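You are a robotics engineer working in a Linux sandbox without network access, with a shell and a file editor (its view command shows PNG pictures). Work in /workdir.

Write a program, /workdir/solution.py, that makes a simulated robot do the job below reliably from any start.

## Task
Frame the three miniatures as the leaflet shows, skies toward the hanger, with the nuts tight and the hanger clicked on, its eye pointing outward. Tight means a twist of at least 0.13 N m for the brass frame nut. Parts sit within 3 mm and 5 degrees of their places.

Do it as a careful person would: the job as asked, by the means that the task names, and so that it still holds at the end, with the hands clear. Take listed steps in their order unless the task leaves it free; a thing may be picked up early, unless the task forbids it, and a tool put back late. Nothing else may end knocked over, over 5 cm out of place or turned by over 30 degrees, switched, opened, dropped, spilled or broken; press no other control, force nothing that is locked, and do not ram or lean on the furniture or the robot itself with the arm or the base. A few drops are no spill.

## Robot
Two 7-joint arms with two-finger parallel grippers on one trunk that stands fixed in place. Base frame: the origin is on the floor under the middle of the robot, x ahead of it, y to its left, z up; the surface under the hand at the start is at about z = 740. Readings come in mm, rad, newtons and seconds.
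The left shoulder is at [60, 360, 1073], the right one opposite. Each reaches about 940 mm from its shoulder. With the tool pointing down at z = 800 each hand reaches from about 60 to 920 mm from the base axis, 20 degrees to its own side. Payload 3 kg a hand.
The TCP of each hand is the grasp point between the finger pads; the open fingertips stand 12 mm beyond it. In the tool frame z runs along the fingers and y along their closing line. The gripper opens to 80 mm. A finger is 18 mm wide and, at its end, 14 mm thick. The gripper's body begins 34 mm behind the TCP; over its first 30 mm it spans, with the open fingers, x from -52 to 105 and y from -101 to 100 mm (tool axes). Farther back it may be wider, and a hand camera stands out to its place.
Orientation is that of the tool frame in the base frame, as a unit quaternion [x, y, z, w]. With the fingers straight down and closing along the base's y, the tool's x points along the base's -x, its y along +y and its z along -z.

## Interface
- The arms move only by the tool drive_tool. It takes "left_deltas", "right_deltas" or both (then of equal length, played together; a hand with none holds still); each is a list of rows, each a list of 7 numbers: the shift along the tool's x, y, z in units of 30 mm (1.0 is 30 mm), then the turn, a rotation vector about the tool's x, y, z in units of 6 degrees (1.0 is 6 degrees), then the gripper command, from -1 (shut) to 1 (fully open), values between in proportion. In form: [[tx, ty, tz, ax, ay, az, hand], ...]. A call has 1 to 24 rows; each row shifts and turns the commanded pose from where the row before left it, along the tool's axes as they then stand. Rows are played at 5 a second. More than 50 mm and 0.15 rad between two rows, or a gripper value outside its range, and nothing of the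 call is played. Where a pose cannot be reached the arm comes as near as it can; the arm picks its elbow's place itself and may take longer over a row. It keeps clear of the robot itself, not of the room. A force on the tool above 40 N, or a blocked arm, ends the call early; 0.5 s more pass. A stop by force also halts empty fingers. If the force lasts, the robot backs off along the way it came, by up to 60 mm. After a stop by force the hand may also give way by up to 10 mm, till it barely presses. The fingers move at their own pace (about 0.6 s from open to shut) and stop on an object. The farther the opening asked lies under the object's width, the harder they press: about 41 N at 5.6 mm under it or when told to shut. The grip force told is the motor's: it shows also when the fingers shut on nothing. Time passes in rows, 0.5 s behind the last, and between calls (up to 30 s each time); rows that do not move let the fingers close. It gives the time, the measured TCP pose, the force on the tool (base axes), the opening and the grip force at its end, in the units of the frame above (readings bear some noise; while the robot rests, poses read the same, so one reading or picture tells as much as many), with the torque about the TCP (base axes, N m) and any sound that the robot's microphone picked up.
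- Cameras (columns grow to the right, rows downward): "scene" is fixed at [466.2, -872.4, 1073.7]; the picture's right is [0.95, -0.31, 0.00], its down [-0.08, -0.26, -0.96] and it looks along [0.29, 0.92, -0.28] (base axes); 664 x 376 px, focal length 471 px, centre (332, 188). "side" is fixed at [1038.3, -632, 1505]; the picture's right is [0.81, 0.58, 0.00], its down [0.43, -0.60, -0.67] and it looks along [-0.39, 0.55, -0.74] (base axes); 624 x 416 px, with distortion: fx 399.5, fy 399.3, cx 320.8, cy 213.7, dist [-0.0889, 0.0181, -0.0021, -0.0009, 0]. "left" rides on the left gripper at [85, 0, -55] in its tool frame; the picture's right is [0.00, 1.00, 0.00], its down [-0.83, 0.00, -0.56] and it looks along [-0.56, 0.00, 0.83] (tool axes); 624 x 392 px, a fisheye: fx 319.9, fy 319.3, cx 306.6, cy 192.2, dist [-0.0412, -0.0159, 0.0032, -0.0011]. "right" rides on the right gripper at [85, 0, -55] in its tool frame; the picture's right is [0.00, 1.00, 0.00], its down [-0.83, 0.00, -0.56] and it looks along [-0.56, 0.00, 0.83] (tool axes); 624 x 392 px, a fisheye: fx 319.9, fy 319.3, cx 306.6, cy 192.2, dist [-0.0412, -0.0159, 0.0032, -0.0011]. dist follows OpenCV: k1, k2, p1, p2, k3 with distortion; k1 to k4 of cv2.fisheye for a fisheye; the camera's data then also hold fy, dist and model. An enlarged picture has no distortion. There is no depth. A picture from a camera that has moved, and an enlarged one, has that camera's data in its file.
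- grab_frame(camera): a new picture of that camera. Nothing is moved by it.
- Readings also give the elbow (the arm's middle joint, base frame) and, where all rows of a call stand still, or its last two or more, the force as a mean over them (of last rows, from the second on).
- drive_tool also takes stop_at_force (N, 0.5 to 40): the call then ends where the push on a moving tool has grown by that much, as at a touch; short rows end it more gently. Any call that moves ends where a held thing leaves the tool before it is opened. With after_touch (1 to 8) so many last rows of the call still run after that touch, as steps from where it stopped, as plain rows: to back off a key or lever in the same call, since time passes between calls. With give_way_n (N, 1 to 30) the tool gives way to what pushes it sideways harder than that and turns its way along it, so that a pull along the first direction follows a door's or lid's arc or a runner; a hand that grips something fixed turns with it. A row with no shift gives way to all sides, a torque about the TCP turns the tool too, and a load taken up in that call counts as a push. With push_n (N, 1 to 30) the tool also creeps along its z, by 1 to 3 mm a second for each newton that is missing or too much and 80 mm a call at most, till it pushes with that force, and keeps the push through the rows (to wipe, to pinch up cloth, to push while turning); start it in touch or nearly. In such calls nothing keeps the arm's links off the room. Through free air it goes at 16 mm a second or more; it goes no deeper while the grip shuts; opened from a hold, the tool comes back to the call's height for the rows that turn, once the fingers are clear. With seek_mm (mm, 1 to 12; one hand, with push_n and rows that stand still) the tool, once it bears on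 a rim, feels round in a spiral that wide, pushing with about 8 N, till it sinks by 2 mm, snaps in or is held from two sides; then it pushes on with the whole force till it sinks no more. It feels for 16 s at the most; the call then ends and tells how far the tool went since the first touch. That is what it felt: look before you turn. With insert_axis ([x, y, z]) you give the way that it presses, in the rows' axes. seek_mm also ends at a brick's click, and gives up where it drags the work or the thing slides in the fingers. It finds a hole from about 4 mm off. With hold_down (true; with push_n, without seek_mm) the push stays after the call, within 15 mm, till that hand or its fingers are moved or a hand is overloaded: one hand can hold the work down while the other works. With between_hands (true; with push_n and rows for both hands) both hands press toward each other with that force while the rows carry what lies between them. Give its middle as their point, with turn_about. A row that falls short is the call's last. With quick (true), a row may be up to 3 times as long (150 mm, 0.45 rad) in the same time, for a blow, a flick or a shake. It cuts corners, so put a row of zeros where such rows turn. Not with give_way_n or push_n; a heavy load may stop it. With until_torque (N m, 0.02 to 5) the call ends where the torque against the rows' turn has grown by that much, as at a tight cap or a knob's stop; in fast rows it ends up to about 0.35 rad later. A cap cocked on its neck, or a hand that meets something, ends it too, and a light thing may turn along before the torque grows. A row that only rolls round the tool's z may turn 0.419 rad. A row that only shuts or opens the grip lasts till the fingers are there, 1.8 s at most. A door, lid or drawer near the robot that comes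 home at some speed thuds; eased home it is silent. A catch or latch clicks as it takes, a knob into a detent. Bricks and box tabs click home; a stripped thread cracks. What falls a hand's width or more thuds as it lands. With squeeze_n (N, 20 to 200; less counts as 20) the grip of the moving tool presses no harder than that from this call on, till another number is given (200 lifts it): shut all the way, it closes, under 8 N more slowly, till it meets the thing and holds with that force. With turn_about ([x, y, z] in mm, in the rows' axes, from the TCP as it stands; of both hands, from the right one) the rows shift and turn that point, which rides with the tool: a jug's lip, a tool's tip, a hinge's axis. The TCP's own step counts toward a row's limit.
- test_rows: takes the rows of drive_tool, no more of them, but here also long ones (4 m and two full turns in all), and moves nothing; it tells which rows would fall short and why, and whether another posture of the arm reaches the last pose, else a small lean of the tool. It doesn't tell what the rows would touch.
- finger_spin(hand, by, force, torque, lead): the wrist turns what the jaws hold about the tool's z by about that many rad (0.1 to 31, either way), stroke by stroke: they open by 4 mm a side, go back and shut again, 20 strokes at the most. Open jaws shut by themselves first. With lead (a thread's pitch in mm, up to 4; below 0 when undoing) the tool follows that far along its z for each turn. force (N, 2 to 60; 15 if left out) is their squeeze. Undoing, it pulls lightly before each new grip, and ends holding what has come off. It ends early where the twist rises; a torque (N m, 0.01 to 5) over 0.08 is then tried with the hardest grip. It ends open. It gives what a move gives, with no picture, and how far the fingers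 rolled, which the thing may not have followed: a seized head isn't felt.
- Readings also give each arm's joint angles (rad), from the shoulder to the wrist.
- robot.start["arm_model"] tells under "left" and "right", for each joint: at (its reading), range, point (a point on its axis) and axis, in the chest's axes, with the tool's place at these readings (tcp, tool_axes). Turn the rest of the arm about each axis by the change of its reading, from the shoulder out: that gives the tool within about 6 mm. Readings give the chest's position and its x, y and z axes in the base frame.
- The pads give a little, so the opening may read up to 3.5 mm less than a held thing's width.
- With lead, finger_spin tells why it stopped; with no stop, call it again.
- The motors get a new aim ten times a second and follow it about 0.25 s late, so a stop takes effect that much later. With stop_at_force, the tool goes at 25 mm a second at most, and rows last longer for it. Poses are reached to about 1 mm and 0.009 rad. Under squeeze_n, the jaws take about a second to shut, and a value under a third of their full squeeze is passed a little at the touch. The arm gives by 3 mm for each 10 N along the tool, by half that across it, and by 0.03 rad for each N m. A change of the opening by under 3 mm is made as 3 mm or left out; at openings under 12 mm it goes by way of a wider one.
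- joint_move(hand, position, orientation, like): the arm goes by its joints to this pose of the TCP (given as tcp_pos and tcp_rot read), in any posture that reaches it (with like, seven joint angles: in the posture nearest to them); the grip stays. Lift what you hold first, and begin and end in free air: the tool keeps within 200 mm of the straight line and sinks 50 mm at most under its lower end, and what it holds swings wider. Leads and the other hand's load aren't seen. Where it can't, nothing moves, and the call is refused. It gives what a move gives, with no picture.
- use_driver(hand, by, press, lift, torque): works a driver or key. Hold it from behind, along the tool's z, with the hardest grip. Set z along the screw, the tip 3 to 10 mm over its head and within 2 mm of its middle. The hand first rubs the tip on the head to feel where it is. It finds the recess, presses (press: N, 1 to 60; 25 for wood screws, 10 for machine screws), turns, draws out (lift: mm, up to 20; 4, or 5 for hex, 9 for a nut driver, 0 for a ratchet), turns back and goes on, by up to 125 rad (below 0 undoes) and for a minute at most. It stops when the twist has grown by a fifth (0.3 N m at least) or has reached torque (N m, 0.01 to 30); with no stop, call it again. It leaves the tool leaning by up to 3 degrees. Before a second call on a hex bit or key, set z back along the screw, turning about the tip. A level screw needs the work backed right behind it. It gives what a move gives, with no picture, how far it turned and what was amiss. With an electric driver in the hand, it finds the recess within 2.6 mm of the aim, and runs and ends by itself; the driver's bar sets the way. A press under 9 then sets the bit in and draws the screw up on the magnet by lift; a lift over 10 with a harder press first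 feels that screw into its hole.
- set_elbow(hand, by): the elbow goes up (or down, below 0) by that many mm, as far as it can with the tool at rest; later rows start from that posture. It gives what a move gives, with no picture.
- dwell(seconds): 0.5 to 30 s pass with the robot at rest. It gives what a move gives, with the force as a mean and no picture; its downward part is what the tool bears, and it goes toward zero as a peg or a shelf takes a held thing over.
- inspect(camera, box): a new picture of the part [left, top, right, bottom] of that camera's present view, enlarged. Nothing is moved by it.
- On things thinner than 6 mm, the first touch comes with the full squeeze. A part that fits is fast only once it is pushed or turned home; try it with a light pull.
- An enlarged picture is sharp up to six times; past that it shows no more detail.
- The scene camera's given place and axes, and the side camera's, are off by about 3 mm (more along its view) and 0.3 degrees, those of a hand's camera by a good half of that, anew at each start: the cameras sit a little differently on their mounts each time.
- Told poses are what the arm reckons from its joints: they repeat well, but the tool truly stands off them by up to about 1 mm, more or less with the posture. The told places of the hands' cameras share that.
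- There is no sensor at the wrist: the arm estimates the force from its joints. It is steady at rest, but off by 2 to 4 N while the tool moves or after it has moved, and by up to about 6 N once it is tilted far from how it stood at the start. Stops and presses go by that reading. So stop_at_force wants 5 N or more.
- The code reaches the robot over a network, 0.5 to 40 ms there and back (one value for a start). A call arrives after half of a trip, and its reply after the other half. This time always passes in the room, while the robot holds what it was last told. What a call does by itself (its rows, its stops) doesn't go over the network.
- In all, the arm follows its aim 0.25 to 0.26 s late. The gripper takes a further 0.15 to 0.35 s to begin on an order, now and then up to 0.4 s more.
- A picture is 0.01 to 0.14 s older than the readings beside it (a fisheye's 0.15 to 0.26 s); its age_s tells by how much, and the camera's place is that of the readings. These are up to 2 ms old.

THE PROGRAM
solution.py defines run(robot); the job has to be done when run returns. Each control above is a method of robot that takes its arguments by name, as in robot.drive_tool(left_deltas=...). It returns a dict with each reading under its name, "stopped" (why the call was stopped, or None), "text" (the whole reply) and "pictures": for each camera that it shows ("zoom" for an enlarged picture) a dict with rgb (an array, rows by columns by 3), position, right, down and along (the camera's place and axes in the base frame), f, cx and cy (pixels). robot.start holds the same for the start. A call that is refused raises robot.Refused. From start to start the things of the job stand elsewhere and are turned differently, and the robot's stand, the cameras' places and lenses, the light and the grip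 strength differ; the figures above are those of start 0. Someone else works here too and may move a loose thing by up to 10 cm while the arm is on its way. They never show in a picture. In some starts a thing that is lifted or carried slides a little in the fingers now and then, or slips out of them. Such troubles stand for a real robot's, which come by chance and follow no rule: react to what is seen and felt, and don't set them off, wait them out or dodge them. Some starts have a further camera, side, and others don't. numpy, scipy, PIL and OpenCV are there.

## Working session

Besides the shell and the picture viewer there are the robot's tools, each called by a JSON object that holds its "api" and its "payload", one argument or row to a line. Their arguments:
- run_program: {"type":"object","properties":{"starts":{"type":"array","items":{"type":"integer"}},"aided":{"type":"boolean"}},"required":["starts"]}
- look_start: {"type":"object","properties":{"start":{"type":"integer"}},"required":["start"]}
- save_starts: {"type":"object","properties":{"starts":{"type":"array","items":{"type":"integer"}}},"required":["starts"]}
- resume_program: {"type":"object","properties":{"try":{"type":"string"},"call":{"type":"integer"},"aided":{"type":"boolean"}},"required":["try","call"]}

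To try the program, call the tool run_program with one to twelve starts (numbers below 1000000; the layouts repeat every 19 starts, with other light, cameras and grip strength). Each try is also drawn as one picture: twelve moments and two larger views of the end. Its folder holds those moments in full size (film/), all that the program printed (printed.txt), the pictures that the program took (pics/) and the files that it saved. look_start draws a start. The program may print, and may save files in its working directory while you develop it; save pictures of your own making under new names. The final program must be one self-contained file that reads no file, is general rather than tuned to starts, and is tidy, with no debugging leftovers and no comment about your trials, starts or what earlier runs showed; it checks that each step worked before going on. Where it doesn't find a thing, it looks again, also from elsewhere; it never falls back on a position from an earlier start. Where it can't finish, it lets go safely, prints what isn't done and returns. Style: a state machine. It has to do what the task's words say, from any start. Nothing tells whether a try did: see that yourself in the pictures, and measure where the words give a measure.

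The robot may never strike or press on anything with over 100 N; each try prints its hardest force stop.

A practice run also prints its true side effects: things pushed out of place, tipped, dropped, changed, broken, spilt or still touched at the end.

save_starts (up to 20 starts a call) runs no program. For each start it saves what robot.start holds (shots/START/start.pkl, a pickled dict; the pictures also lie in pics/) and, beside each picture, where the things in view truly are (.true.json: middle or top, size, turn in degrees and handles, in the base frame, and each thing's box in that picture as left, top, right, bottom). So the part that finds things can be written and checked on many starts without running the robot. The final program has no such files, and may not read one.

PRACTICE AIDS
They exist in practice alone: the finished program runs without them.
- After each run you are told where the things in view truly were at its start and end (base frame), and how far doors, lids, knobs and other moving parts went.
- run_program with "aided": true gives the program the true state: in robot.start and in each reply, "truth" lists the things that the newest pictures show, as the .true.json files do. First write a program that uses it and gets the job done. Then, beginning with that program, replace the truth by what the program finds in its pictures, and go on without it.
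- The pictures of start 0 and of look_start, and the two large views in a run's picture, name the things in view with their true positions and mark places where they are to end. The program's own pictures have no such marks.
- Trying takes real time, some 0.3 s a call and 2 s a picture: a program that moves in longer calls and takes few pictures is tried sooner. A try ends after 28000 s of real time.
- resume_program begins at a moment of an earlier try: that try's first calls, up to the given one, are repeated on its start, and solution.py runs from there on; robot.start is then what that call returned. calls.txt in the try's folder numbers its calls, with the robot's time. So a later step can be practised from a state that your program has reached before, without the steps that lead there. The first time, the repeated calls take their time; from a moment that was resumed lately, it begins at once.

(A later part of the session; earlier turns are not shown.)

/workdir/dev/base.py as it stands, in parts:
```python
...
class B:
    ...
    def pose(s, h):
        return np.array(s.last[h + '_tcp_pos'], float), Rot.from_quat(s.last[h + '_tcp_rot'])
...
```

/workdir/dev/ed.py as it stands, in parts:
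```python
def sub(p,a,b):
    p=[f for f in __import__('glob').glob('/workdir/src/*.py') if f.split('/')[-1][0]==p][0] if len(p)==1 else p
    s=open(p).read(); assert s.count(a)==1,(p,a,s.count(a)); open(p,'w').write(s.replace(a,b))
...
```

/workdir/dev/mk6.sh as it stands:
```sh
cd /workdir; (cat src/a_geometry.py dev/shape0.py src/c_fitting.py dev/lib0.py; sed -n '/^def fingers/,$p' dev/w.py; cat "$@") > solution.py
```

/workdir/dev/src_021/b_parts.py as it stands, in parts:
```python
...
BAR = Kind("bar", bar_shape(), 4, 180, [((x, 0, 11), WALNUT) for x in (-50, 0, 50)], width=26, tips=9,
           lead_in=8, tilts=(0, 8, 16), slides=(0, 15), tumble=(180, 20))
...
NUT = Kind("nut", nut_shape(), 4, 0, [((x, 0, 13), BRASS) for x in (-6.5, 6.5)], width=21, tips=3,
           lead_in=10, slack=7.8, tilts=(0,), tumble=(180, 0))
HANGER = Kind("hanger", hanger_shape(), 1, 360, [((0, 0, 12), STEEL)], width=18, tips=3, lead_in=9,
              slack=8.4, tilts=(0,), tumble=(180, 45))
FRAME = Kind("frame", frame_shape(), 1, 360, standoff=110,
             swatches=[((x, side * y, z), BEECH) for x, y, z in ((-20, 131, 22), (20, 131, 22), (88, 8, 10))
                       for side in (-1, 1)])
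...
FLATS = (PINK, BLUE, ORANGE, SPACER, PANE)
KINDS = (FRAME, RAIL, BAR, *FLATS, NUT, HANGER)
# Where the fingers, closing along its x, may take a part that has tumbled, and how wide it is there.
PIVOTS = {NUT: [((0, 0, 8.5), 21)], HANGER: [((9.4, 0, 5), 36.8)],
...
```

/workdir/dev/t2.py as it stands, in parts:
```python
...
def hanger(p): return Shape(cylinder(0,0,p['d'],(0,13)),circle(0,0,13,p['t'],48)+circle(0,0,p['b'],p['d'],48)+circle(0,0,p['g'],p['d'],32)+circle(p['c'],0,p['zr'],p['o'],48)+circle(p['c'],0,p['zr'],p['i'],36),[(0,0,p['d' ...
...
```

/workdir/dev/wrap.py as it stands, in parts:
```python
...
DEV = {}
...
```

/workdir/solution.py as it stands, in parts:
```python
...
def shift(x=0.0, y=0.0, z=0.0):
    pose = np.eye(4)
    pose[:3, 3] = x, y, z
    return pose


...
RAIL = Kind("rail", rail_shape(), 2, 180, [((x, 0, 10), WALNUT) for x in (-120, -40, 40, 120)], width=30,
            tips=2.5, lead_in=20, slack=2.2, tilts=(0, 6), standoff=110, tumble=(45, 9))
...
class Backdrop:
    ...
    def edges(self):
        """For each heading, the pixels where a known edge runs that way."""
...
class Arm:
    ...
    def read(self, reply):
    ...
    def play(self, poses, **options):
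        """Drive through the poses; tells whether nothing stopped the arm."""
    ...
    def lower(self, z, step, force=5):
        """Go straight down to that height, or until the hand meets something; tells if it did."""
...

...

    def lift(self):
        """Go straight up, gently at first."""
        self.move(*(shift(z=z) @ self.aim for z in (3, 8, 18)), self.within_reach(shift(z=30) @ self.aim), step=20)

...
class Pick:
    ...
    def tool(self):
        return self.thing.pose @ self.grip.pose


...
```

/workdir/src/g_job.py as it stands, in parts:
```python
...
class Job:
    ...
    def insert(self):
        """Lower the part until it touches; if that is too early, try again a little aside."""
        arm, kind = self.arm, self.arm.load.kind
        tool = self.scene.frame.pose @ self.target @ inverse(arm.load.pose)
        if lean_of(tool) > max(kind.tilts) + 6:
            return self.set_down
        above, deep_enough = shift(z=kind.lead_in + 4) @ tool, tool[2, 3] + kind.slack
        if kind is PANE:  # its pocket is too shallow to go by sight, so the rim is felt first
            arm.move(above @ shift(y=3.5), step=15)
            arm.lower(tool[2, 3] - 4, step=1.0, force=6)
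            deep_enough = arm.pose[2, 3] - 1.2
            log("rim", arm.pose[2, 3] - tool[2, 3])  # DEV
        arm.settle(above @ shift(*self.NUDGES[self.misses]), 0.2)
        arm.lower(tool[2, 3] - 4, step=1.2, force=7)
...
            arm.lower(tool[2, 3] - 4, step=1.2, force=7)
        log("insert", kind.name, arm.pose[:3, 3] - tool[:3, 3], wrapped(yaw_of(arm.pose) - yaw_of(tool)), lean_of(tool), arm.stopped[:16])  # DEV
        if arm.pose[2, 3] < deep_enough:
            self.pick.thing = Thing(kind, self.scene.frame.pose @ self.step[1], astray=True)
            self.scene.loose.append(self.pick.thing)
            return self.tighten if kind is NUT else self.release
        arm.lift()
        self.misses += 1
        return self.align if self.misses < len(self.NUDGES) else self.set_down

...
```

View /workdir/dev/v.png

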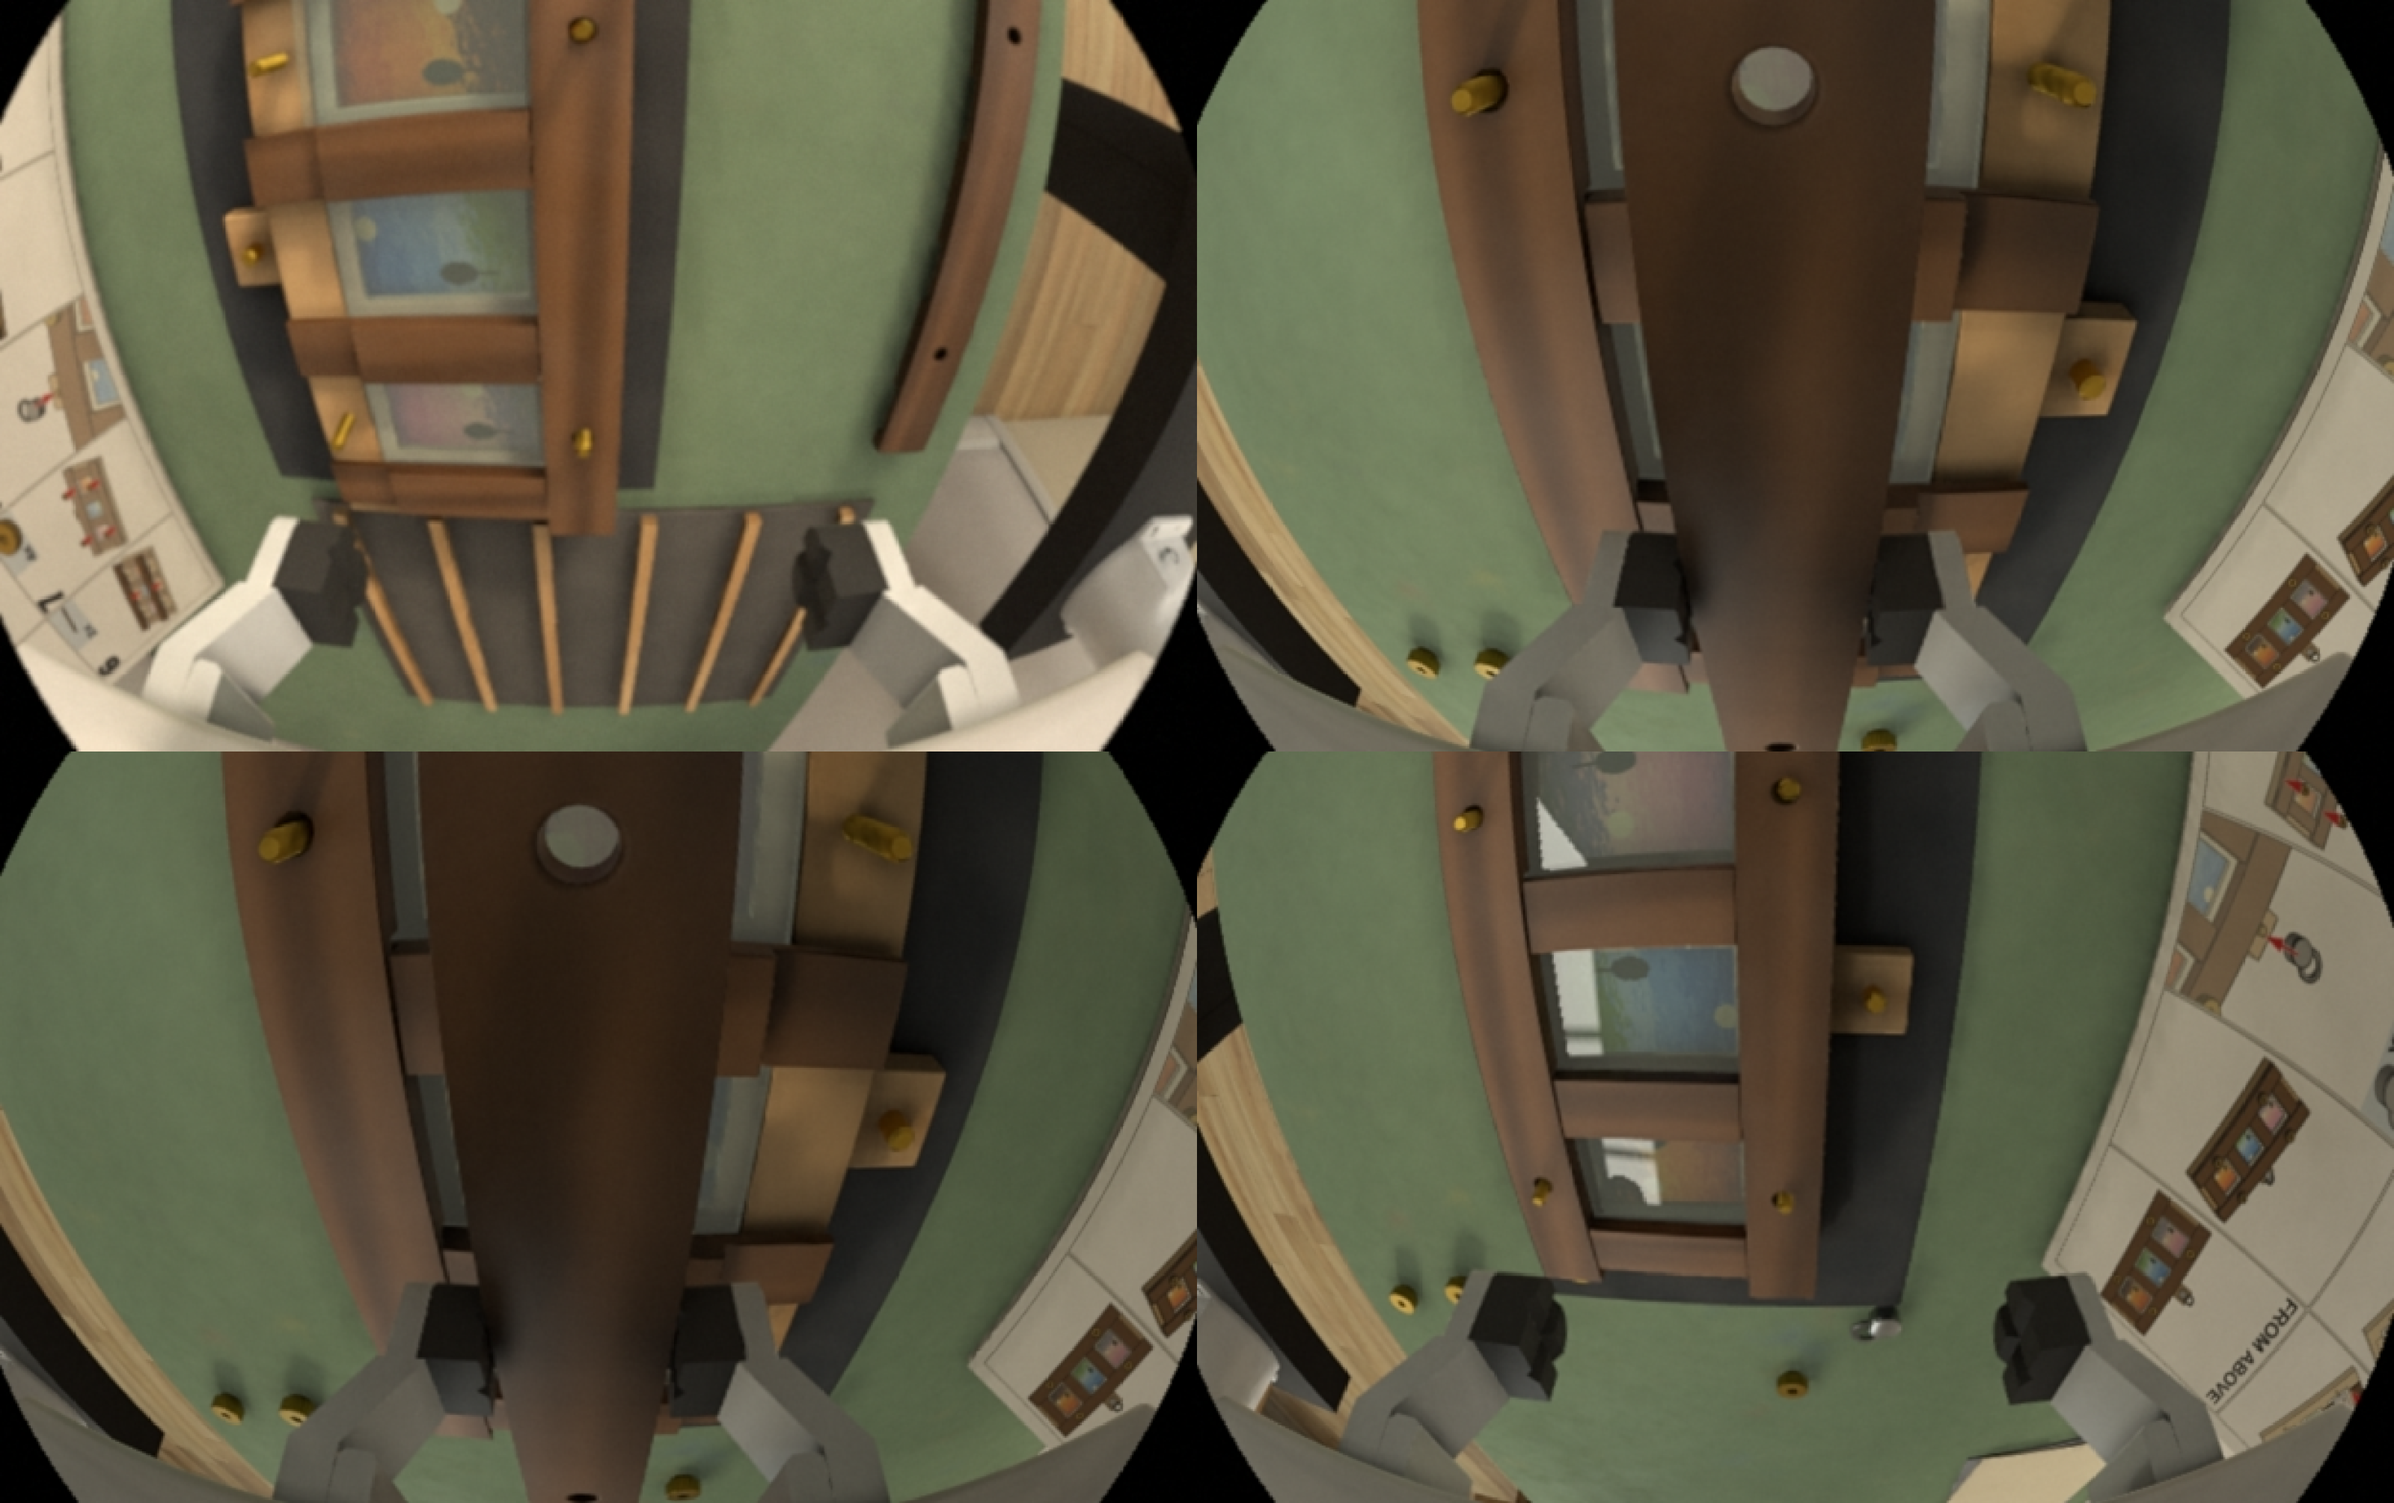

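```bash
cd /workdir; cat > /tmp/e3.py <<'EOF'
exec(open('dev/ed.py').read())
sub('g','''        arm.lower(tool[2, 3] - 4, step=1.2, force=7)
''','''        arm.lower(tool[2, 3] - 4, step=1.2, force=7)
        if kind is RAIL and 0 < arm.pose[2, 3] - deep_enough < 3:  # it rides on a bar that lies askew
            arm.jiggle()
            arm.lower(tool[2, 3] - 4, step=1.2, force=7)
''')
sub('e','''    def lift(self):
''','''    def jiggle(self):
        """Slide the load to and fro along the tool's x, under a light push."""
        pressed = shift(z=-2) @ self.aim
        self.play([pressed @ shift(x) for x in (0, 1, 2, 2, 2, 0, -1, -2, -2, -2, 0)] + [self.aim] * 2)

    def lift(self):
''')
EOF
python3 /tmp/e3.py; sed -n 20,42p src/g_job.py; dev/build.sh final; OMP_NUM_THREADS=1 timeout 500 python3 -W ignore dev/dry.py 'R6[:2]' | tail -8
cat > /tmp/unused.py <<'EOF'
import ast,re,collections
src=open('/workdir/solution.py').read(); t=ast.parse(src)
names=collections.Counter(re.findall(r'[A-Za-z_]\w*',src))
for n in ast.walk(t):
    if isinstance(n,(ast.FunctionDef,ast.ClassDef)):
        uses=sum(isinstance(m,ast.Name) and m.id==n.name or isinstance(m,ast.Attribute) and m.attr==n.name for m in ast.walk(t))
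        if not uses and not n.name.startswith('__'): print('unused def',n.name)
    if isinstance(n,ast.FunctionDef):
        st={m.id for m in ast.walk(n) if isinstance(m,ast.Name) and isinstance(m.ctx,ast.Store)}|{a.arg for a in n.args.args}
        ld={m.id for m in ast.walk(n) if isinstance(m,ast.Name) and isinstance(m.ctx,ast.Load)}
        for x in st-ld-{'_','self'}: print('unused local',n.name,x)
ld={m.id for m in ast.walk(t) if isinstance(m,ast.Name) and isinstance(m.ctx,ast.Load)}
for n in t.body:
    if isinstance(n,ast.Assign):
        for m in ast.walk(n):
            if isinstance(m,ast.Name) and isinstance(m.ctx,ast.Store) and m.id not in ld: print('unused global',m.id)
sa={m.attr for m in ast.walk(t) if isinstance(m,ast.Attribute) and isinstance(m.ctx,ast.Store)}
la={m.attr for m in ast.walk(t) if isinstance(m,ast.Attribute) and isinstance(m.ctx,ast.Load)}
print('attrs never read',sa-la)
import builtins
allst={m.id for m in ast.walk(t) if isinstance(m,ast.Name) and isinstance(m.ctx,ast.Store)}|{n.name for n in ast.walk(t) if isinstance(n,(ast.FunctionDef,ast.ClassDef,ast.ExceptHandler))}|{a.arg for a in ast.walk(t) if isinstance(a,ast.arg)}|{(a.asname or a.name) for a in ast.walk(t) if isinstance(a,ast.alias)}
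print('undefined',ld-allst-set(dir(builtins)))
EOF
python3 /tmp/unused.py; cp /tmp/unused.py dev/
```

```text
        self.draw_by = self.setbacks = self.picks = self.misses = 0
        self.shunned, self.lookouts, self.unconfirmed = [], [], []

    def run(self):
        state = self.prepare
        while state != self.finish:
            checkpoint(self, state)  # DEV
            try:
                state = state()
            except Exception as setback:  # whatever it was, no hand may be left in the work
                print(f"Setback: {setback}.")
                log("SETBACK", setback)  # DEV
                if getattr(setback, "lost", None):
                    self.lose(setback.lost)
                self.setbacks += 1
                state = self.survey if state == self.recover else self.recover
                if self.setbacks >= self.PATIENCE or self.arm.time > self.TIME_ALLOWED:
                    state = self.finish
        self.finish()

    # finding and choosing

    def prepare(self):
2029 solution.py
The miniatures are framed, the nuts are tight and the hanger is on.
006_start0 330 2363 24s L:pin L:blu/t8 L:fra/d15 L:ora >(614,-187) R:ora L:spa L:spa/t4 R:rai >(683,-482) L:fra/d90 L:spa L:pan L:pan L:pan R:bar R:bar R:bar R:bar/t24/long >(596,-216) R:bar R:rai R:rai R:nut R:nut R:nut R:nut/t16 >(541,-90) L:nut R:han
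The miniatures are framed, the nuts are tight and the hanger is on.
006_start1 268 1975 7s L:pin L:blu L:ora L:spa L:spa L:spa L:pan L:pan L:pan L:bar L:bar R:bar R:bar L:rai L:rai L:nut R:nut L:nut L:nut R:han
unused global KINDS
attrs never read set()
undefined set()
```

```bash
cd /workdir; cat > /tmp/e4.py <<'EOF'
exec(open('dev/ed.py').read())
if 'HANGER)  # DEV' not in open('src/b_parts.py').read():
    sub('b','''KINDS = (FRAME, RAIL, BAR, *FLATS, NUT, HANGER)
''','''KINDS = (FRAME, RAIL, BAR, *FLATS, NUT, HANGER)  # DEV
''')
s=open('src/a_geometry.py').read()
if s.startswith('import'):
    open('src/a_geometry.py','w').write('''"""Frames three miniatures with a two-armed robot.

The hand cameras find the parts by fitting models of their edges. The state machine Job then takes,
seats and checks one part after the other in the leaflet's order: miniatures, spacers, panes, bars,
rails, nuts and hanger. After a setback it looks afresh and goes on from what it sees.
"""
'''+s)
EOF
python3 /tmp/e4.py; dev/build.sh final; python3 dev/unused.py; awk 'length>120' solution.py; rm -rf dev/src_022; cp -r src dev/src_022; cp solution.py dev/solution_022.py; df -h /workdir | tail -1; du -sh runs
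```

```text
2034 solution.py
attrs never read set()
undefined set()
/dev/vda        252G   11G   71G  13% /
8.6G	runs
```

{"api": "run_program", "payload": {
  "starts": [100,101,102,103,104,105,106,107,108,109,110,111],
  "aided": false
}}

```text
start 100: the program ran to its end; ended at 1671 s after 645 calls; force stops 0; side effects: none; picture: runs/022_start100/film.png
truly, at the start (base frame, mm): frame back middle [690.0, 100.0, 763.0], turned -90.0 degrees; pink dawn miniature middle [615.0, 410.0, 754.0], turned -90.0 degrees; cream spacer middle [504.0, 485.0, 754.0], turned -93.0 degrees; clear pane middle [727.0, 490.0, 753.0], turned -90.0 degrees; blue noon miniature middle [615.0, 322.0, 754.0], turned -90.0 degrees; cream spacer middle [503.0, 410.0, 754.0], turned -90.0 degrees; clear pane middle [727.0, 410.0, 753.0], turned -90.0 degrees; orange dusk miniature middle [615.0, 498.0, 754.0], turned -90.0 degrees; cream spacer middle [498.0, 331.0, 754.0], turned -91.0 degrees; clear pane middle [726.0, 322.0, 753.0], turned -90.0 degrees; short frame bar middle [704.0, -116.0, 748.0], turned -74.0 degrees; short frame bar middle [799.0, -239.0, 748.0], turned -97.0 degrees; short frame bar middle [580.0, -206.0, 748.0], turned 3.0 degrees; short frame bar middle [608.0, -350.0, 748.0], turned 75.0 degrees; long frame rail middle [487.0, 82.0, 745.0], turned -87.0 degrees; long frame rail middle [540.0, 95.0, 745.0], turned -90.0 degrees
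truly, at the end (base frame, mm): frame back middle [685.0, 99.0, 763.0], turned -90.0 degrees; pink dawn miniature middle [670.0, 174.0, 754.0], turned -90.0 degrees; cream spacer middle [670.0, 22.0, 759.0], turned -90.0 degrees; clear pane middle [671.0, 23.0, 762.0], turned -90.0 degrees; blue noon miniature middle [671.0, 98.0, 754.0], turned -90.0 degrees; cream spacer middle [670.0, 98.0, 759.0], turned -90.0 degrees; clear pane middle [671.0, 98.0, 762.0], turned -90.0 degrees; orange dusk miniature middle [670.0, 23.0, 754.0], turned -90.0 degrees; cream spacer middle [670.0, 174.0, 759.0], turned -90.0 degrees; clear pane middle [671.0, 174.0, 762.0], turned -90.0 degrees; short frame bar middle [670.0, -16.0, 764.0], turned -90.0 degrees; short frame bar middle [670.0, 137.0, 764.0], turned -90.0 degrees; short frame bar middle [670.0, 61.0, 764.0], turned -90.0 degrees; short frame bar middle [670.0, 212.0, 764.0], turned 89.0 degrees; long frame rail middle [721.0, 98.0, 769.0], turned -90.0 degrees; long frame rail middle [619.0, 98.0, 769.0], turned -90.0 degrees
Setback: the spacer slipped out of the fingers.
The miniatures are framed, the nuts are tight and the hanger is on.

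start 101: the program ran to its end; ended at 1698 s after 644 calls; force stops 0; side effects: none; picture: runs/022_start101/film.png
truly, at the start (base frame, mm): frame back middle [740.0, 150.0, 763.0], turned -90.0 degrees; pink dawn miniature middle [667.0, 476.0, 754.0], turned -89.0 degrees; cream spacer middle [554.0, 546.0, 754.0], turned -93.0 degrees; clear pane middle [780.0, 551.0, 753.0], turned -92.0 degrees; blue noon miniature middle [665.0, 372.0, 754.0], turned -90.0 degrees; cream spacer middle [553.0, 460.0, 754.0], turned -90.0 degrees; clear pane middle [783.0, 468.0, 753.0], turned -90.0 degrees; orange dusk miniature middle [669.0, 560.0, 754.0], turned -91.0 degrees; cream spacer middle [553.0, 360.0, 754.0], turned -94.0 degrees; clear pane middle [775.0, 377.0, 753.0], turned -89.0 degrees; short frame bar middle [759.0, -206.0, 748.0], turned 4.0 degrees; short frame bar middle [868.0, -34.0, 748.0], turned -86.0 degrees; short frame bar middle [658.0, -114.0, 748.0], turned 86.0 degrees; short frame bar middle [604.0, -293.0, 748.0], turned -60.0 degrees; long frame rail middle [505.0, 115.0, 745.0], turned -86.0 degrees; long frame rail middle [572.0, 157.0, 745.0], turned -93.0 degrees
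truly, at the end (base frame, mm): frame back middle [733.0, 151.0, 763.0], turned -90.0 degrees; pink dawn miniature middle [718.0, 228.0, 754.0], turned -90.0 degrees; cream spacer middle [718.0, 75.0, 759.0], turned -90.0 degrees; clear pane middle [718.0, 75.0, 762.0], turned -90.0 degrees; blue noon miniature middle [719.0, 151.0, 754.0], turned -90.0 degrees; cream spacer middle [719.0, 151.0, 759.0], turned -90.0 degrees; clear pane middle [719.0, 151.0, 762.0], turned -90.0 degrees; orange dusk miniature middle [719.0, 75.0, 754.0], turned -90.0 degrees; cream spacer middle [718.0, 227.0, 759.0], turned -90.0 degrees; clear pane middle [718.0, 227.0, 762.0], turned -90.0 degrees; short frame bar middle [718.0, 37.0, 764.0], turned -91.0 degrees; short frame bar middle [719.0, 188.0, 764.0], turned -90.0 degrees; short frame bar middle [719.0, 265.0, 764.0], turned 90.0 degrees; short frame bar middle [718.0, 113.0, 764.0], turned -90.0 degrees; long frame rail middle [769.0, 150.0, 769.0], turned -90.0 degrees; long frame rail middle [668.0, 151.0, 769.0], turned -90.0 degrees
Setback: the bar is not where it was seen.
The miniatures are framed, the nuts are tight and the hanger is on.

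start 102: the program ran to its end; ended at 2359 s after 801 calls; force stops 0; side effects: none; picture: runs/022_start102/film.png
truly, at the start (base frame, mm): frame back middle [790.0, 50.0, 763.0], turned -90.0 degrees; pink dawn miniature middle [715.0, 360.0, 754.0], turned -90.0 degrees; cream spacer middle [606.0, 433.0, 754.0], turned -92.0 degrees; clear pane middle [824.0, 435.0, 753.0], turned -92.0 degrees; blue noon miniature middle [715.0, 272.0, 754.0], turned -90.0 degrees; cream spacer middle [601.0, 347.0, 754.0], turned -93.0 degrees; clear pane middle [829.0, 355.0, 753.0], turned -86.0 degrees; orange dusk miniature middle [715.0, 448.0, 754.0], turned -90.0 degrees; cream spacer middle [604.0, 257.0, 754.0], turned -91.0 degrees; clear pane middle [827.0, 272.0, 753.0], turned -90.0 degrees; short frame bar middle [813.0, -171.0, 748.0], turned -85.0 degrees; short frame bar middle [627.0, -417.0, 748.0], turned 87.0 degrees; short frame bar middle [912.0, -248.0, 748.0], turned -97.0 degrees; short frame bar middle [889.0, -402.0, 748.0], turned -85.0 degrees; long frame rail middle [586.0, 32.0, 745.0], turned -93.0 degrees; long frame rail middle [647.0, 59.0, 745.0], turned -89.0 degrees
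truly, at the end (base frame, mm): frame back middle [696.0, 50.0, 763.0], turned -90.0 degrees; pink dawn miniature middle [682.0, 127.0, 754.0], turned -90.0 degrees; cream spacer middle [682.0, -26.0, 759.0], turned -90.0 degrees; clear pane middle [681.0, -26.0, 762.0], turned -90.0 degrees; blue noon miniature middle [681.0, 50.0, 754.0], turned -90.0 degrees; cream spacer middle [681.0, 50.0, 759.0], turned -90.0 degrees; clear pane middle [681.0, 50.0, 762.0], turned -90.0 degrees; orange dusk miniature middle [682.0, -26.0, 754.0], turned -90.0 degrees; cream spacer middle [681.0, 126.0, 759.0], turned -90.0 degrees; clear pane middle [681.0, 126.0, 762.0], turned -90.0 degrees; short frame bar middle [681.0, -64.0, 764.0], turned -90.0 degrees; short frame bar middle [681.0, 12.0, 764.0], turned 90.0 degrees; short frame bar middle [681.0, 164.0, 764.0], turned -90.0 degrees; short frame bar middle [681.0, 88.0, 764.0], turned -90.0 degrees; long frame rail middle [732.0, 49.0, 771.0], turned -90.0 degrees; long frame rail middle [629.0, 50.0, 768.0], turned -90.0 degrees
Setback: the orange miniature slipped out of the fingers.
Setback: the bar slipped out of the fingers.
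Setback: the rail slipped out of the fingers.
Setback: the nut slipped out of the fingers.
Setback: the nut slipped out of the fingers.
The miniatures are framed, the nuts are tight and the hanger is on.

start 103: the program ran to its end; ended at 2008 s after 789 calls; force stops 0; side effects: none; picture: runs/022_start103/film.png
truly, at the start (base frame, mm): frame back middle [672.0, 203.0, 763.0], turned -89.0 degrees; pink dawn miniature middle [616.0, 500.0, 754.0], turned -88.0 degrees; cream spacer middle [506.0, 584.0, 754.0], turned -87.0 degrees; clear pane middle [727.0, 598.0, 753.0], turned -90.0 degrees; blue noon miniature middle [617.0, 408.0, 754.0], turned -91.0 degrees; cream spacer middle [503.0, 510.0, 754.0], turned -90.0 degrees; clear pane middle [725.0, 514.0, 753.0], turned -90.0 degrees; orange dusk miniature middle [615.0, 598.0, 754.0], turned -90.0 degrees; cream spacer middle [503.0, 422.0, 754.0], turned -90.0 degrees; clear pane middle [727.0, 438.0, 753.0], turned -89.0 degrees; short frame bar middle [727.0, -28.0, 748.0], turned -82.0 degrees; short frame bar middle [740.0, 31.0, 750.0], turned 96.0 degrees; short frame bar middle [482.0, -25.0, 748.0], turned -45.0 degrees; short frame bar middle [687.0, -142.0, 748.0], turned -87.0 degrees; long frame rail middle [448.0, 218.0, 745.0], turned -87.0 degrees; long frame rail middle [522.0, 187.0, 745.0], turned -93.0 degrees
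truly, at the end (base frame, mm): frame back middle [664.0, 203.0, 763.0], turned -89.0 degrees; pink dawn miniature middle [649.0, 278.0, 754.0], turned -89.0 degrees; cream spacer middle [650.0, 127.0, 759.0], turned -89.0 degrees; clear pane middle [650.0, 126.0, 762.0], turned -89.0 degrees; blue noon miniature middle [649.0, 202.0, 754.0], turned -89.0 degrees; cream spacer middle [649.0, 202.0, 759.0], turned -89.0 degrees; clear pane middle [649.0, 202.0, 762.0], turned -89.0 degrees; orange dusk miniature middle [650.0, 126.0, 754.0], turned -89.0 degrees; cream spacer middle [648.0, 278.0, 759.0], turned -89.0 degrees; clear pane middle [648.0, 278.0, 762.0], turned -89.0 degrees; short frame bar middle [651.0, 89.0, 764.0], turned -89.0 degrees; short frame bar middle [648.0, 240.0, 764.0], turned 91.0 degrees; short frame bar middle [647.0, 316.0, 764.0], turned 91.0 degrees; short frame bar middle [649.0, 164.0, 764.0], turned -89.0 degrees; long frame rail middle [700.0, 203.0, 769.0], turned -89.0 degrees; long frame rail middle [598.0, 201.0, 769.0], turned -89.0 degrees
Setback: the pink miniature slipped out of the fingers.
Setback: the orange miniature slipped out of the fingers.
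Setback: the spacer slipped out of the fingers.
The miniatures are framed, the nuts are tight and the hanger is on.

start 104: the program ran to its end; ended at 1760 s after 666 calls; force stops 0; side effects: none; picture: runs/022_start104/film.png
truly, at the start (base frame, mm): frame back middle [789.0, 80.0, 763.0], turned -96.0 degrees; pink dawn miniature middle [661.0, 355.0, 754.0], turned -90.0 degrees; cream spacer middle [553.0, 448.0, 754.0], turned -90.0 degrees; clear pane middle [776.0, 463.0, 753.0], turned -90.0 degrees; blue noon miniature middle [664.0, 279.0, 754.0], turned -86.0 degrees; cream spacer middle [557.0, 360.0, 754.0], turned -88.0 degrees; clear pane middle [775.0, 374.0, 753.0], turned -89.0 degrees; orange dusk miniature middle [668.0, 457.0, 754.0], turned -89.0 degrees; cream spacer middle [553.0, 272.0, 754.0], turned -90.0 degrees; clear pane middle [777.0, 272.0, 753.0], turned -90.0 degrees; short frame bar middle [837.0, -127.0, 748.0], turned 111.0 degrees; short frame bar middle [718.0, -170.0, 748.0], turned 6.0 degrees; short frame bar middle [702.0, -318.0, 748.0], turned -84.0 degrees; short frame bar middle [706.0, -446.0, 748.0], turned -60.0 degrees; long frame rail middle [511.0, 37.0, 745.0], turned -87.0 degrees; long frame rail middle [580.0, 71.0, 745.0], turned -84.0 degrees
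truly, at the end (base frame, mm): frame back middle [702.0, 81.0, 763.0], turned -95.0 degrees; pink dawn miniature middle [694.0, 157.0, 754.0], turned -95.0 degrees; cream spacer middle [680.0, 6.0, 759.0], turned -95.0 degrees; clear pane middle [680.0, 7.0, 762.0], turned -95.0 degrees; blue noon miniature middle [687.0, 82.0, 754.0], turned -95.0 degrees; cream spacer middle [687.0, 82.0, 759.0], turned -95.0 degrees; clear pane middle [687.0, 82.0, 762.0], turned -95.0 degrees; orange dusk miniature middle [680.0, 6.0, 754.0], turned -95.0 degrees; cream spacer middle [694.0, 157.0, 759.0], turned -95.0 degrees; clear pane middle [694.0, 157.0, 762.0], turned -95.0 degrees; short frame bar middle [684.0, 44.0, 764.0], turned 85.0 degrees; short frame bar middle [677.0, -31.0, 764.0], turned -95.0 degrees; short frame bar middle [690.0, 120.0, 764.0], turned -95.0 degrees; short frame bar middle [697.0, 195.0, 764.0], turned 85.0 degrees; long frame rail middle [738.0, 77.0, 769.0], turned -95.0 degrees; long frame rail middle [636.0, 87.0, 769.0], turned -95.0 degrees
The miniatures are framed, the nuts are tight and the hanger is on.

start 105: the program ran to its end; ended at 1951 s after 670 calls; force stops 0; side effects: none; picture: runs/022_start105/film.png
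truly, at the start (base frame, mm): frame back middle [754.0, 68.0, 763.0], turned 102.0 degrees; pink dawn miniature middle [661.0, 357.0, 754.0], turned -88.0 degrees; cream spacer middle [557.0, 437.0, 754.0], turned -88.0 degrees; clear pane middle [776.0, 436.0, 753.0], turned -93.0 degrees; blue noon miniature middle [665.0, 275.0, 754.0], turned -84.0 degrees; cream spacer middle [553.0, 360.0, 754.0], turned -90.0 degrees; clear pane middle [777.0, 349.0, 753.0], turned -96.0 degrees; orange dusk miniature middle [665.0, 437.0, 754.0], turned -97.0 degrees; cream spacer middle [553.0, 272.0, 754.0], turned -90.0 degrees; clear pane middle [777.0, 272.0, 753.0], turned -90.0 degrees; short frame bar middle [787.0, -167.0, 748.0], turned 73.0 degrees; short frame bar middle [738.0, -234.0, 748.0], turned -87.0 degrees; short frame bar middle [759.0, -282.0, 748.0], turned -90.0 degrees; short frame bar middle [762.0, -395.0, 748.0], turned -147.0 degrees; long frame rail middle [528.0, 55.0, 745.0], turned -90.0 degrees; long frame rail middle [593.0, 54.0, 745.0], turned -91.0 degrees
truly, at the end (base frame, mm): frame back middle [659.0, 66.0, 763.0], turned 102.0 degrees; pink dawn miniature middle [690.0, -5.0, 754.0], turned 102.0 degrees; cream spacer middle [690.0, -5.0, 759.0], turned -78.0 degrees; clear pane middle [690.0, -5.0, 762.0], turned 102.0 degrees; blue noon miniature middle [675.0, 69.0, 754.0], turned 102.0 degrees; cream spacer middle [675.0, 69.0, 759.0], turned -78.0 degrees; clear pane middle [675.0, 69.0, 762.0], turned -78.0 degrees; orange dusk miniature middle [658.0, 143.0, 754.0], turned 102.0 degrees; cream spacer middle [658.0, 143.0, 759.0], turned -78.0 degrees; clear pane middle [658.0, 143.0, 762.0], turned -78.0 degrees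; short frame bar middle [699.0, -42.0, 764.0], turned 102.0 degrees; short frame bar middle [682.0, 32.0, 764.0], turned -77.0 degrees; short frame bar middle [666.0, 106.0, 764.0], turned -77.0 degrees; short frame bar middle [650.0, 180.0, 764.0], turned -77.0 degrees; long frame rail middle [724.0, 81.0, 769.0], turned -78.0 degrees; long frame rail middle [625.0, 58.0, 769.0], turned -77.0 degrees
Setback: the nut slipped out of the fingers.
Setback: the hanger does not sit right.
The miniatures are framed, the nuts are tight and the hanger is on.

start 106: the program ran to its end; ended at 1890 s after 704 calls; force stops 0; side effects: none; picture: runs/022_start106/film.png
truly, at the start (base frame, mm): frame back middle [740.0, 100.0, 763.0], turned -90.0 degrees; pink dawn miniature middle [667.0, 414.0, 754.0], turned -92.0 degrees; cream spacer middle [557.0, 506.0, 754.0], turned -92.0 degrees; clear pane middle [777.0, 498.0, 753.0], turned -90.0 degrees; blue noon miniature middle [663.0, 340.0, 754.0], turned -87.0 degrees; cream spacer middle [553.0, 421.0, 754.0], turned -89.0 degrees; clear pane middle [779.0, 416.0, 753.0], turned -87.0 degrees; orange dusk miniature middle [665.0, 498.0, 754.0], turned -90.0 degrees; cream spacer middle [553.0, 322.0, 754.0], turned -90.0 degrees; clear pane middle [777.0, 322.0, 753.0], turned -90.0 degrees; short frame bar middle [896.0, 106.0, 748.0], turned -179.0 degrees; short frame bar middle [833.0, -126.0, 748.0], turned -25.0 degrees; short frame bar middle [838.0, -277.0, 748.0], turned 113.0 degrees; short frame bar middle [622.0, -315.0, 748.0], turned -70.0 degrees; long frame rail middle [523.0, 95.0, 745.0], turned 87.0 degrees; long frame rail middle [583.0, 100.0, 745.0], turned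 -92.0 degrees
truly, at the end (base frame, mm): frame back middle [709.0, 101.0, 763.0], turned -88.0 degrees; pink dawn miniature middle [691.0, 176.0, 754.0], turned -87.0 degrees; cream spacer middle [698.0, 24.0, 759.0], turned -88.0 degrees; clear pane middle [698.0, 24.0, 762.0], turned -88.0 degrees; blue noon miniature middle [694.0, 100.0, 754.0], turned -87.0 degrees; cream spacer middle [695.0, 100.0, 759.0], turned -88.0 degrees; clear pane middle [695.0, 100.0, 762.0], turned -88.0 degrees; orange dusk miniature middle [697.0, 25.0, 754.0], turned -88.0 degrees; cream spacer middle [691.0, 176.0, 759.0], turned -88.0 degrees; clear pane middle [691.0, 176.0, 762.0], turned -88.0 degrees; short frame bar middle [690.0, 214.0, 764.0], turned -88.0 degrees; short frame bar middle [696.0, 62.0, 764.0], turned -88.0 degrees; short frame bar middle [693.0, 139.0, 764.0], turned 92.0 degrees; short frame bar middle [699.0, -14.0, 764.0], turned -88.0 degrees; long frame rail middle [746.0, 102.0, 769.0], turned 92.0 degrees; long frame rail middle [643.0, 98.0, 769.0], turned -88.0 degrees
Setback: the orange miniature slipped out of the fingers.
Setback: the fingers did not close on the orange miniature.
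Setback: the pane slipped out of the fingers.
The miniatures are framed, the nuts are tight and the hanger is on.

start 107: the program ran to its end; ended at 1868 s after 673 calls; force stops 0; side effects: none; picture: runs/022_start107/film.png
truly, at the start (base frame, mm): frame back middle [740.0, 150.0, 763.0], turned -90.0 degrees; pink dawn miniature middle [662.0, 462.0, 754.0], turned -87.0 degrees; cream spacer middle [553.0, 548.0, 754.0], turned -90.0 degrees; clear pane middle [775.0, 557.0, 753.0], turned -86.0 degrees; blue noon miniature middle [661.0, 381.0, 754.0], turned -90.0 degrees; cream spacer middle [555.0, 467.0, 754.0], turned -89.0 degrees; clear pane middle [777.0, 460.0, 753.0], turned -90.0 degrees; orange dusk miniature middle [665.0, 548.0, 754.0], turned -90.0 degrees; cream spacer middle [557.0, 366.0, 754.0], turned -91.0 degrees; clear pane middle [778.0, 371.0, 753.0], turned -93.0 degrees; short frame bar middle [729.0, -99.0, 748.0], turned -116.0 degrees; short frame bar middle [870.0, 161.0, 748.0], turned 0.0 degrees; short frame bar middle [664.0, -181.0, 748.0], turned -92.0 degrees; short frame bar middle [692.0, -300.0, 748.0], turned 10.0 degrees; long frame rail middle [530.0, 152.0, 745.0], turned -90.0 degrees; long frame rail middle [590.0, 145.0, 745.0], turned -90.0 degrees
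truly, at the end (base frame, mm): frame back middle [733.0, 152.0, 763.0], turned -90.0 degrees; pink dawn miniature middle [719.0, 228.0, 754.0], turned -90.0 degrees; cream spacer middle [718.0, 76.0, 759.0], turned -90.0 degrees; clear pane middle [718.0, 76.0, 762.0], turned -90.0 degrees; blue noon miniature middle [718.0, 152.0, 754.0], turned -90.0 degrees; cream spacer middle [718.0, 152.0, 759.0], turned -90.0 degrees; clear pane middle [718.0, 152.0, 762.0], turned -90.0 degrees; orange dusk miniature middle [718.0, 76.0, 754.0], turned -90.0 degrees; cream spacer middle [718.0, 228.0, 759.0], turned -90.0 degrees; clear pane middle [718.0, 228.0, 762.0], turned -90.0 degrees; short frame bar middle [717.0, 38.0, 764.0], turned 90.0 degrees; short frame bar middle [718.0, 189.0, 764.0], turned 89.0 degrees; short frame bar middle [719.0, 265.0, 764.0], turned -91.0 degrees; short frame bar middle [718.0, 113.0, 764.0], turned -91.0 degrees; long frame rail middle [769.0, 151.0, 769.0], turned -90.0 degrees; long frame rail middle [667.0, 153.0, 769.0], turned -90.0 degrees
Setback: the nut is not where it was seen.
Setback: the frame is not where it was seen.
The miniatures are framed, the nuts are tight and the hanger is on.

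start 108: the program ran to its end; ended at 1767 s after 658 calls; force stops 0; side effects: none; picture: runs/022_start108/film.png
truly, at the start (base frame, mm): frame back middle [640.0, 200.0, 763.0], turned -90.0 degrees; pink dawn miniature middle [565.0, 510.0, 754.0], turned -90.0 degrees; cream spacer middle [453.0, 598.0, 754.0], turned -90.0 degrees; clear pane middle [677.0, 598.0, 753.0], turned -90.0 degrees; blue noon miniature middle [565.0, 422.0, 754.0], turned -90.0 degrees; cream spacer middle [455.0, 511.0, 754.0], turned -89.0 degrees; clear pane middle [677.0, 517.0, 753.0], turned -87.0 degrees; orange dusk miniature middle [565.0, 598.0, 754.0], turned -90.0 degrees; cream spacer middle [453.0, 422.0, 754.0], turned -90.0 degrees; clear pane middle [681.0, 443.0, 753.0], turned -91.0 degrees; short frame bar middle [479.0, -14.0, 748.0], turned 70.0 degrees; short frame bar middle [603.0, -77.0, 748.0], turned -90.0 degrees; short frame bar middle [619.0, -161.0, 748.0], turned -85.0 degrees; short frame bar middle [775.0, 38.0, 748.0], turned -12.0 degrees; long frame rail middle [413.0, 190.0, 745.0], turned -86.0 degrees; long frame rail middle [491.0, 220.0, 745.0], turned -93.0 degrees
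truly, at the end (base frame, mm): frame back middle [629.0, 201.0, 763.0], turned -91.0 degrees; pink dawn miniature middle [616.0, 278.0, 754.0], turned -92.0 degrees; cream spacer middle [613.0, 125.0, 759.0], turned -91.0 degrees; clear pane middle [612.0, 125.0, 762.0], turned -91.0 degrees; blue noon miniature middle [614.0, 201.0, 754.0], turned -92.0 degrees; cream spacer middle [614.0, 201.0, 759.0], turned -92.0 degrees; clear pane middle [614.0, 201.0, 762.0], turned -92.0 degrees; orange dusk miniature middle [613.0, 125.0, 754.0], turned -91.0 degrees; cream spacer middle [616.0, 277.0, 759.0], turned -92.0 degrees; clear pane middle [616.0, 277.0, 762.0], turned -91.0 degrees; short frame bar middle [617.0, 315.0, 764.0], turned 88.0 degrees; short frame bar middle [615.0, 239.0, 764.0], turned -91.0 degrees; short frame bar middle [611.0, 88.0, 764.0], turned -91.0 degrees; short frame bar middle [613.0, 163.0, 764.0], turned 88.0 degrees; long frame rail middle [665.0, 200.0, 769.0], turned -91.0 degrees; long frame rail middle [563.0, 203.0, 769.0], turned -91.0 degrees
The miniatures are framed, the nuts are tight and the hanger is on.

start 109: the program ran to its end; ended at 1994 s after 721 calls; force stops 1, the hardest at 40 N; side effects: none; picture: runs/022_start109/film.png
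truly, at the start (base frame, mm): frame back middle [740.0, 150.0, 763.0], turned -90.0 degrees; pink dawn miniature middle [670.0, 450.0, 754.0], turned -90.0 degrees; cream spacer middle [549.0, 549.0, 754.0], turned -88.0 degrees; clear pane middle [777.0, 548.0, 753.0], turned -90.0 degrees; blue noon miniature middle [670.0, 373.0, 754.0], turned -89.0 degrees; cream spacer middle [555.0, 457.0, 754.0], turned -93.0 degrees; clear pane middle [777.0, 460.0, 753.0], turned -90.0 degrees; orange dusk miniature middle [665.0, 548.0, 754.0], turned -90.0 degrees; cream spacer middle [553.0, 366.0, 754.0], turned -88.0 degrees; clear pane middle [777.0, 380.0, 753.0], turned -91.0 degrees; short frame bar middle [858.0, -58.0, 748.0], turned -70.0 degrees; short frame bar middle [777.0, -134.0, 748.0], turned -78.0 degrees; short frame bar middle [802.0, -230.0, 748.0], turned -46.0 degrees; short frame bar middle [765.0, -373.0, 748.0], turned 97.0 degrees; long frame rail middle [538.0, 114.0, 745.0], turned -91.0 degrees; long frame rail middle [593.0, 134.0, 745.0], turned -88.0 degrees
truly, at the end (base frame, mm): frame back middle [731.0, 152.0, 763.0], turned -91.0 degrees; pink dawn miniature middle [718.0, 228.0, 754.0], turned -92.0 degrees; cream spacer middle [714.0, 76.0, 759.0], turned -91.0 degrees; clear pane middle [714.0, 76.0, 762.0], turned -91.0 degrees; blue noon miniature middle [716.0, 152.0, 754.0], turned -91.0 degrees; cream spacer middle [716.0, 152.0, 759.0], turned -91.0 degrees; clear pane middle [715.0, 152.0, 762.0], turned -91.0 degrees; orange dusk miniature middle [714.0, 75.0, 754.0], turned -91.0 degrees; cream spacer middle [717.0, 228.0, 759.0], turned -91.0 degrees; clear pane middle [718.0, 228.0, 762.0], turned -91.0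 degrees; short frame bar middle [714.0, 114.0, 764.0], turned -91.0 degrees; short frame bar middle [713.0, 38.0, 764.0], turned -92.0 degrees; short frame bar middle [718.0, 266.0, 764.0], turned 88.0 degrees; short frame bar middle [716.0, 189.0, 764.0], turned -92.0 degrees; long frame rail middle [767.0, 150.0, 769.0], turned -91.0 degrees; long frame rail middle [664.0, 153.0, 769.0], turned -91.0 degrees
Setback: the nut slipped out of the fingers.
Setback: the nut is not where it was seen.
Setback: the nut is not where it was seen.
The miniatures are framed, the nuts are tight and the hanger is on.

start 110: the program ran to its end; ended at 1700 s after 659 calls; force stops 0; side effects: none; picture: runs/022_start110/film.png
truly, at the start (base frame, mm): frame back middle [690.0, 0.0, 763.0], turned -90.0 degrees; pink dawn miniature middle [615.0, 310.0, 754.0], turned -90.0 degrees; cream spacer middle [503.0, 398.0, 754.0], turned -90.0 degrees; clear pane middle [727.0, 398.0, 753.0], turned -90.0 degrees; blue noon miniature middle [615.0, 222.0, 754.0], turned -90.0 degrees; cream spacer middle [504.0, 301.0, 754.0], turned -89.0 degrees; clear pane middle [727.0, 305.0, 753.0], turned -87.0 degrees; orange dusk miniature middle [617.0, 391.0, 754.0], turned -91.0 degrees; cream spacer middle [503.0, 222.0, 754.0], turned -90.0 degrees; clear pane middle [727.0, 222.0, 753.0], turned -90.0 degrees; short frame bar middle [836.0, -262.0, 748.0], turned -86.0 degrees; short frame bar middle [515.0, -442.0, 748.0], turned -77.0 degrees; short frame bar middle [685.0, -309.0, 748.0], turned -90.0 degrees; short frame bar middle [790.0, -374.0, 748.0], turned -96.0 degrees; long frame rail middle [467.0, -1.0, 745.0], turned -84.0 degrees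; long frame rail middle [560.0, 41.0, 745.0], turned 93.0 degrees
truly, at the end (base frame, mm): frame back middle [666.0, 1.0, 763.0], turned -90.0 degrees; pink dawn miniature middle [652.0, 77.0, 754.0], turned -90.0 degrees; cream spacer middle [651.0, -76.0, 759.0], turned -90.0 degrees; clear pane middle [651.0, -76.0, 762.0], turned -90.0 degrees; blue noon miniature middle [651.0, 0.0, 754.0], turned -90.0 degrees; cream spacer middle [651.0, 0.0, 759.0], turned -90.0 degrees; clear pane middle [652.0, 1.0, 762.0], turned -90.0 degrees; orange dusk miniature middle [651.0, -76.0, 754.0], turned -91.0 degrees; cream spacer middle [652.0, 76.0, 759.0], turned -90.0 degrees; clear pane middle [652.0, 77.0, 762.0], turned -90.0 degrees; short frame bar middle [651.0, -37.0, 764.0], turned -90.0 degrees; short frame bar middle [652.0, 114.0, 764.0], turned -90.0 degrees; short frame bar middle [651.0, -113.0, 764.0], turned -91.0 degrees; short frame bar middle [652.0, 39.0, 764.0], turned -91.0 degrees; long frame rail middle [703.0, 0.0, 769.0], turned -90.0 degrees; long frame rail middle [601.0, 1.0, 769.0], turned 90.0 degrees
The miniatures are framed, the nuts are tight and the hanger is on.

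start 111: the program ran to its end; ended at 1692 s after 639 calls; force stops 0; side effects: none; picture: runs/022_start111/film.png
truly, at the start (base frame, mm): frame back middle [608.0, 91.0, 763.0], turned -84.0 degrees; pink dawn miniature middle [515.0, 410.0, 754.0], turned -90.0 degrees; cream spacer middle [401.0, 504.0, 754.0], turned -86.0 degrees; clear pane middle [630.0, 494.0, 753.0], turned -89.0 degrees; blue noon miniature middle [516.0, 312.0, 754.0], turned -94.0 degrees; cream spacer middle [402.0, 424.0, 754.0], turned -96.0 degrees; clear pane middle [632.0, 411.0, 753.0], turned -90.0 degrees; orange dusk miniature middle [515.0, 498.0, 754.0], turned -90.0 degrees; cream spacer middle [403.0, 322.0, 754.0], turned -90.0 degrees; clear pane middle [627.0, 321.0, 753.0], turned -91.0 degrees; short frame bar middle [623.0, -177.0, 748.0], turned -140.0 degrees; short frame bar middle [363.0, -214.0, 748.0], turned -13.0 degrees; short frame bar middle [437.0, -288.0, 748.0], turned 171.0 degrees; short frame bar middle [702.0, -279.0, 748.0], turned 102.0 degrees; long frame rail middle [391.0, 119.0, 745.0], turned -92.0 degrees; long frame rail middle [448.0, 96.0, 745.0], turned -90.0 degrees
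truly, at the end (base frame, mm): frame back middle [599.0, 90.0, 763.0], turned -83.0 degrees; pink dawn miniature middle [574.0, 163.0, 754.0], turned -82.0 degrees; cream spacer middle [593.0, 13.0, 759.0], turned -83.0 degrees; clear pane middle [593.0, 12.0, 762.0], turned -83.0 degrees; blue noon miniature middle [583.0, 87.0, 754.0], turned -83.0 degrees; cream spacer middle [584.0, 88.0, 759.0], turned -83.0 degrees; clear pane middle [584.0, 88.0, 762.0], turned -83.0 degrees; orange dusk miniature middle [593.0, 12.0, 754.0], turned -83.0 degrees; cream spacer middle [574.0, 164.0, 759.0], turned -83.0 degrees; clear pane middle [574.0, 163.0, 762.0], turned -83.0 degrees; short frame bar middle [598.0, -25.0, 764.0], turned 97.0 degrees; short frame bar middle [570.0, 201.0, 764.0], turned 97.0 degrees; short frame bar middle [579.0, 126.0, 764.0], turned 97.0 degrees; short frame bar middle [588.0, 50.0, 764.0], turned 97.0 degrees; long frame rail middle [635.0, 94.0, 769.0], turned -83.0 degrees; long frame rail middle [533.0, 82.0, 769.0], turned -83.0 degrees
Setback: the rail slipped out of the fingers.
Setback: the rail slipped out of the fingers.
The miniatures are framed, the nuts are tight and the hanger is on.
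```

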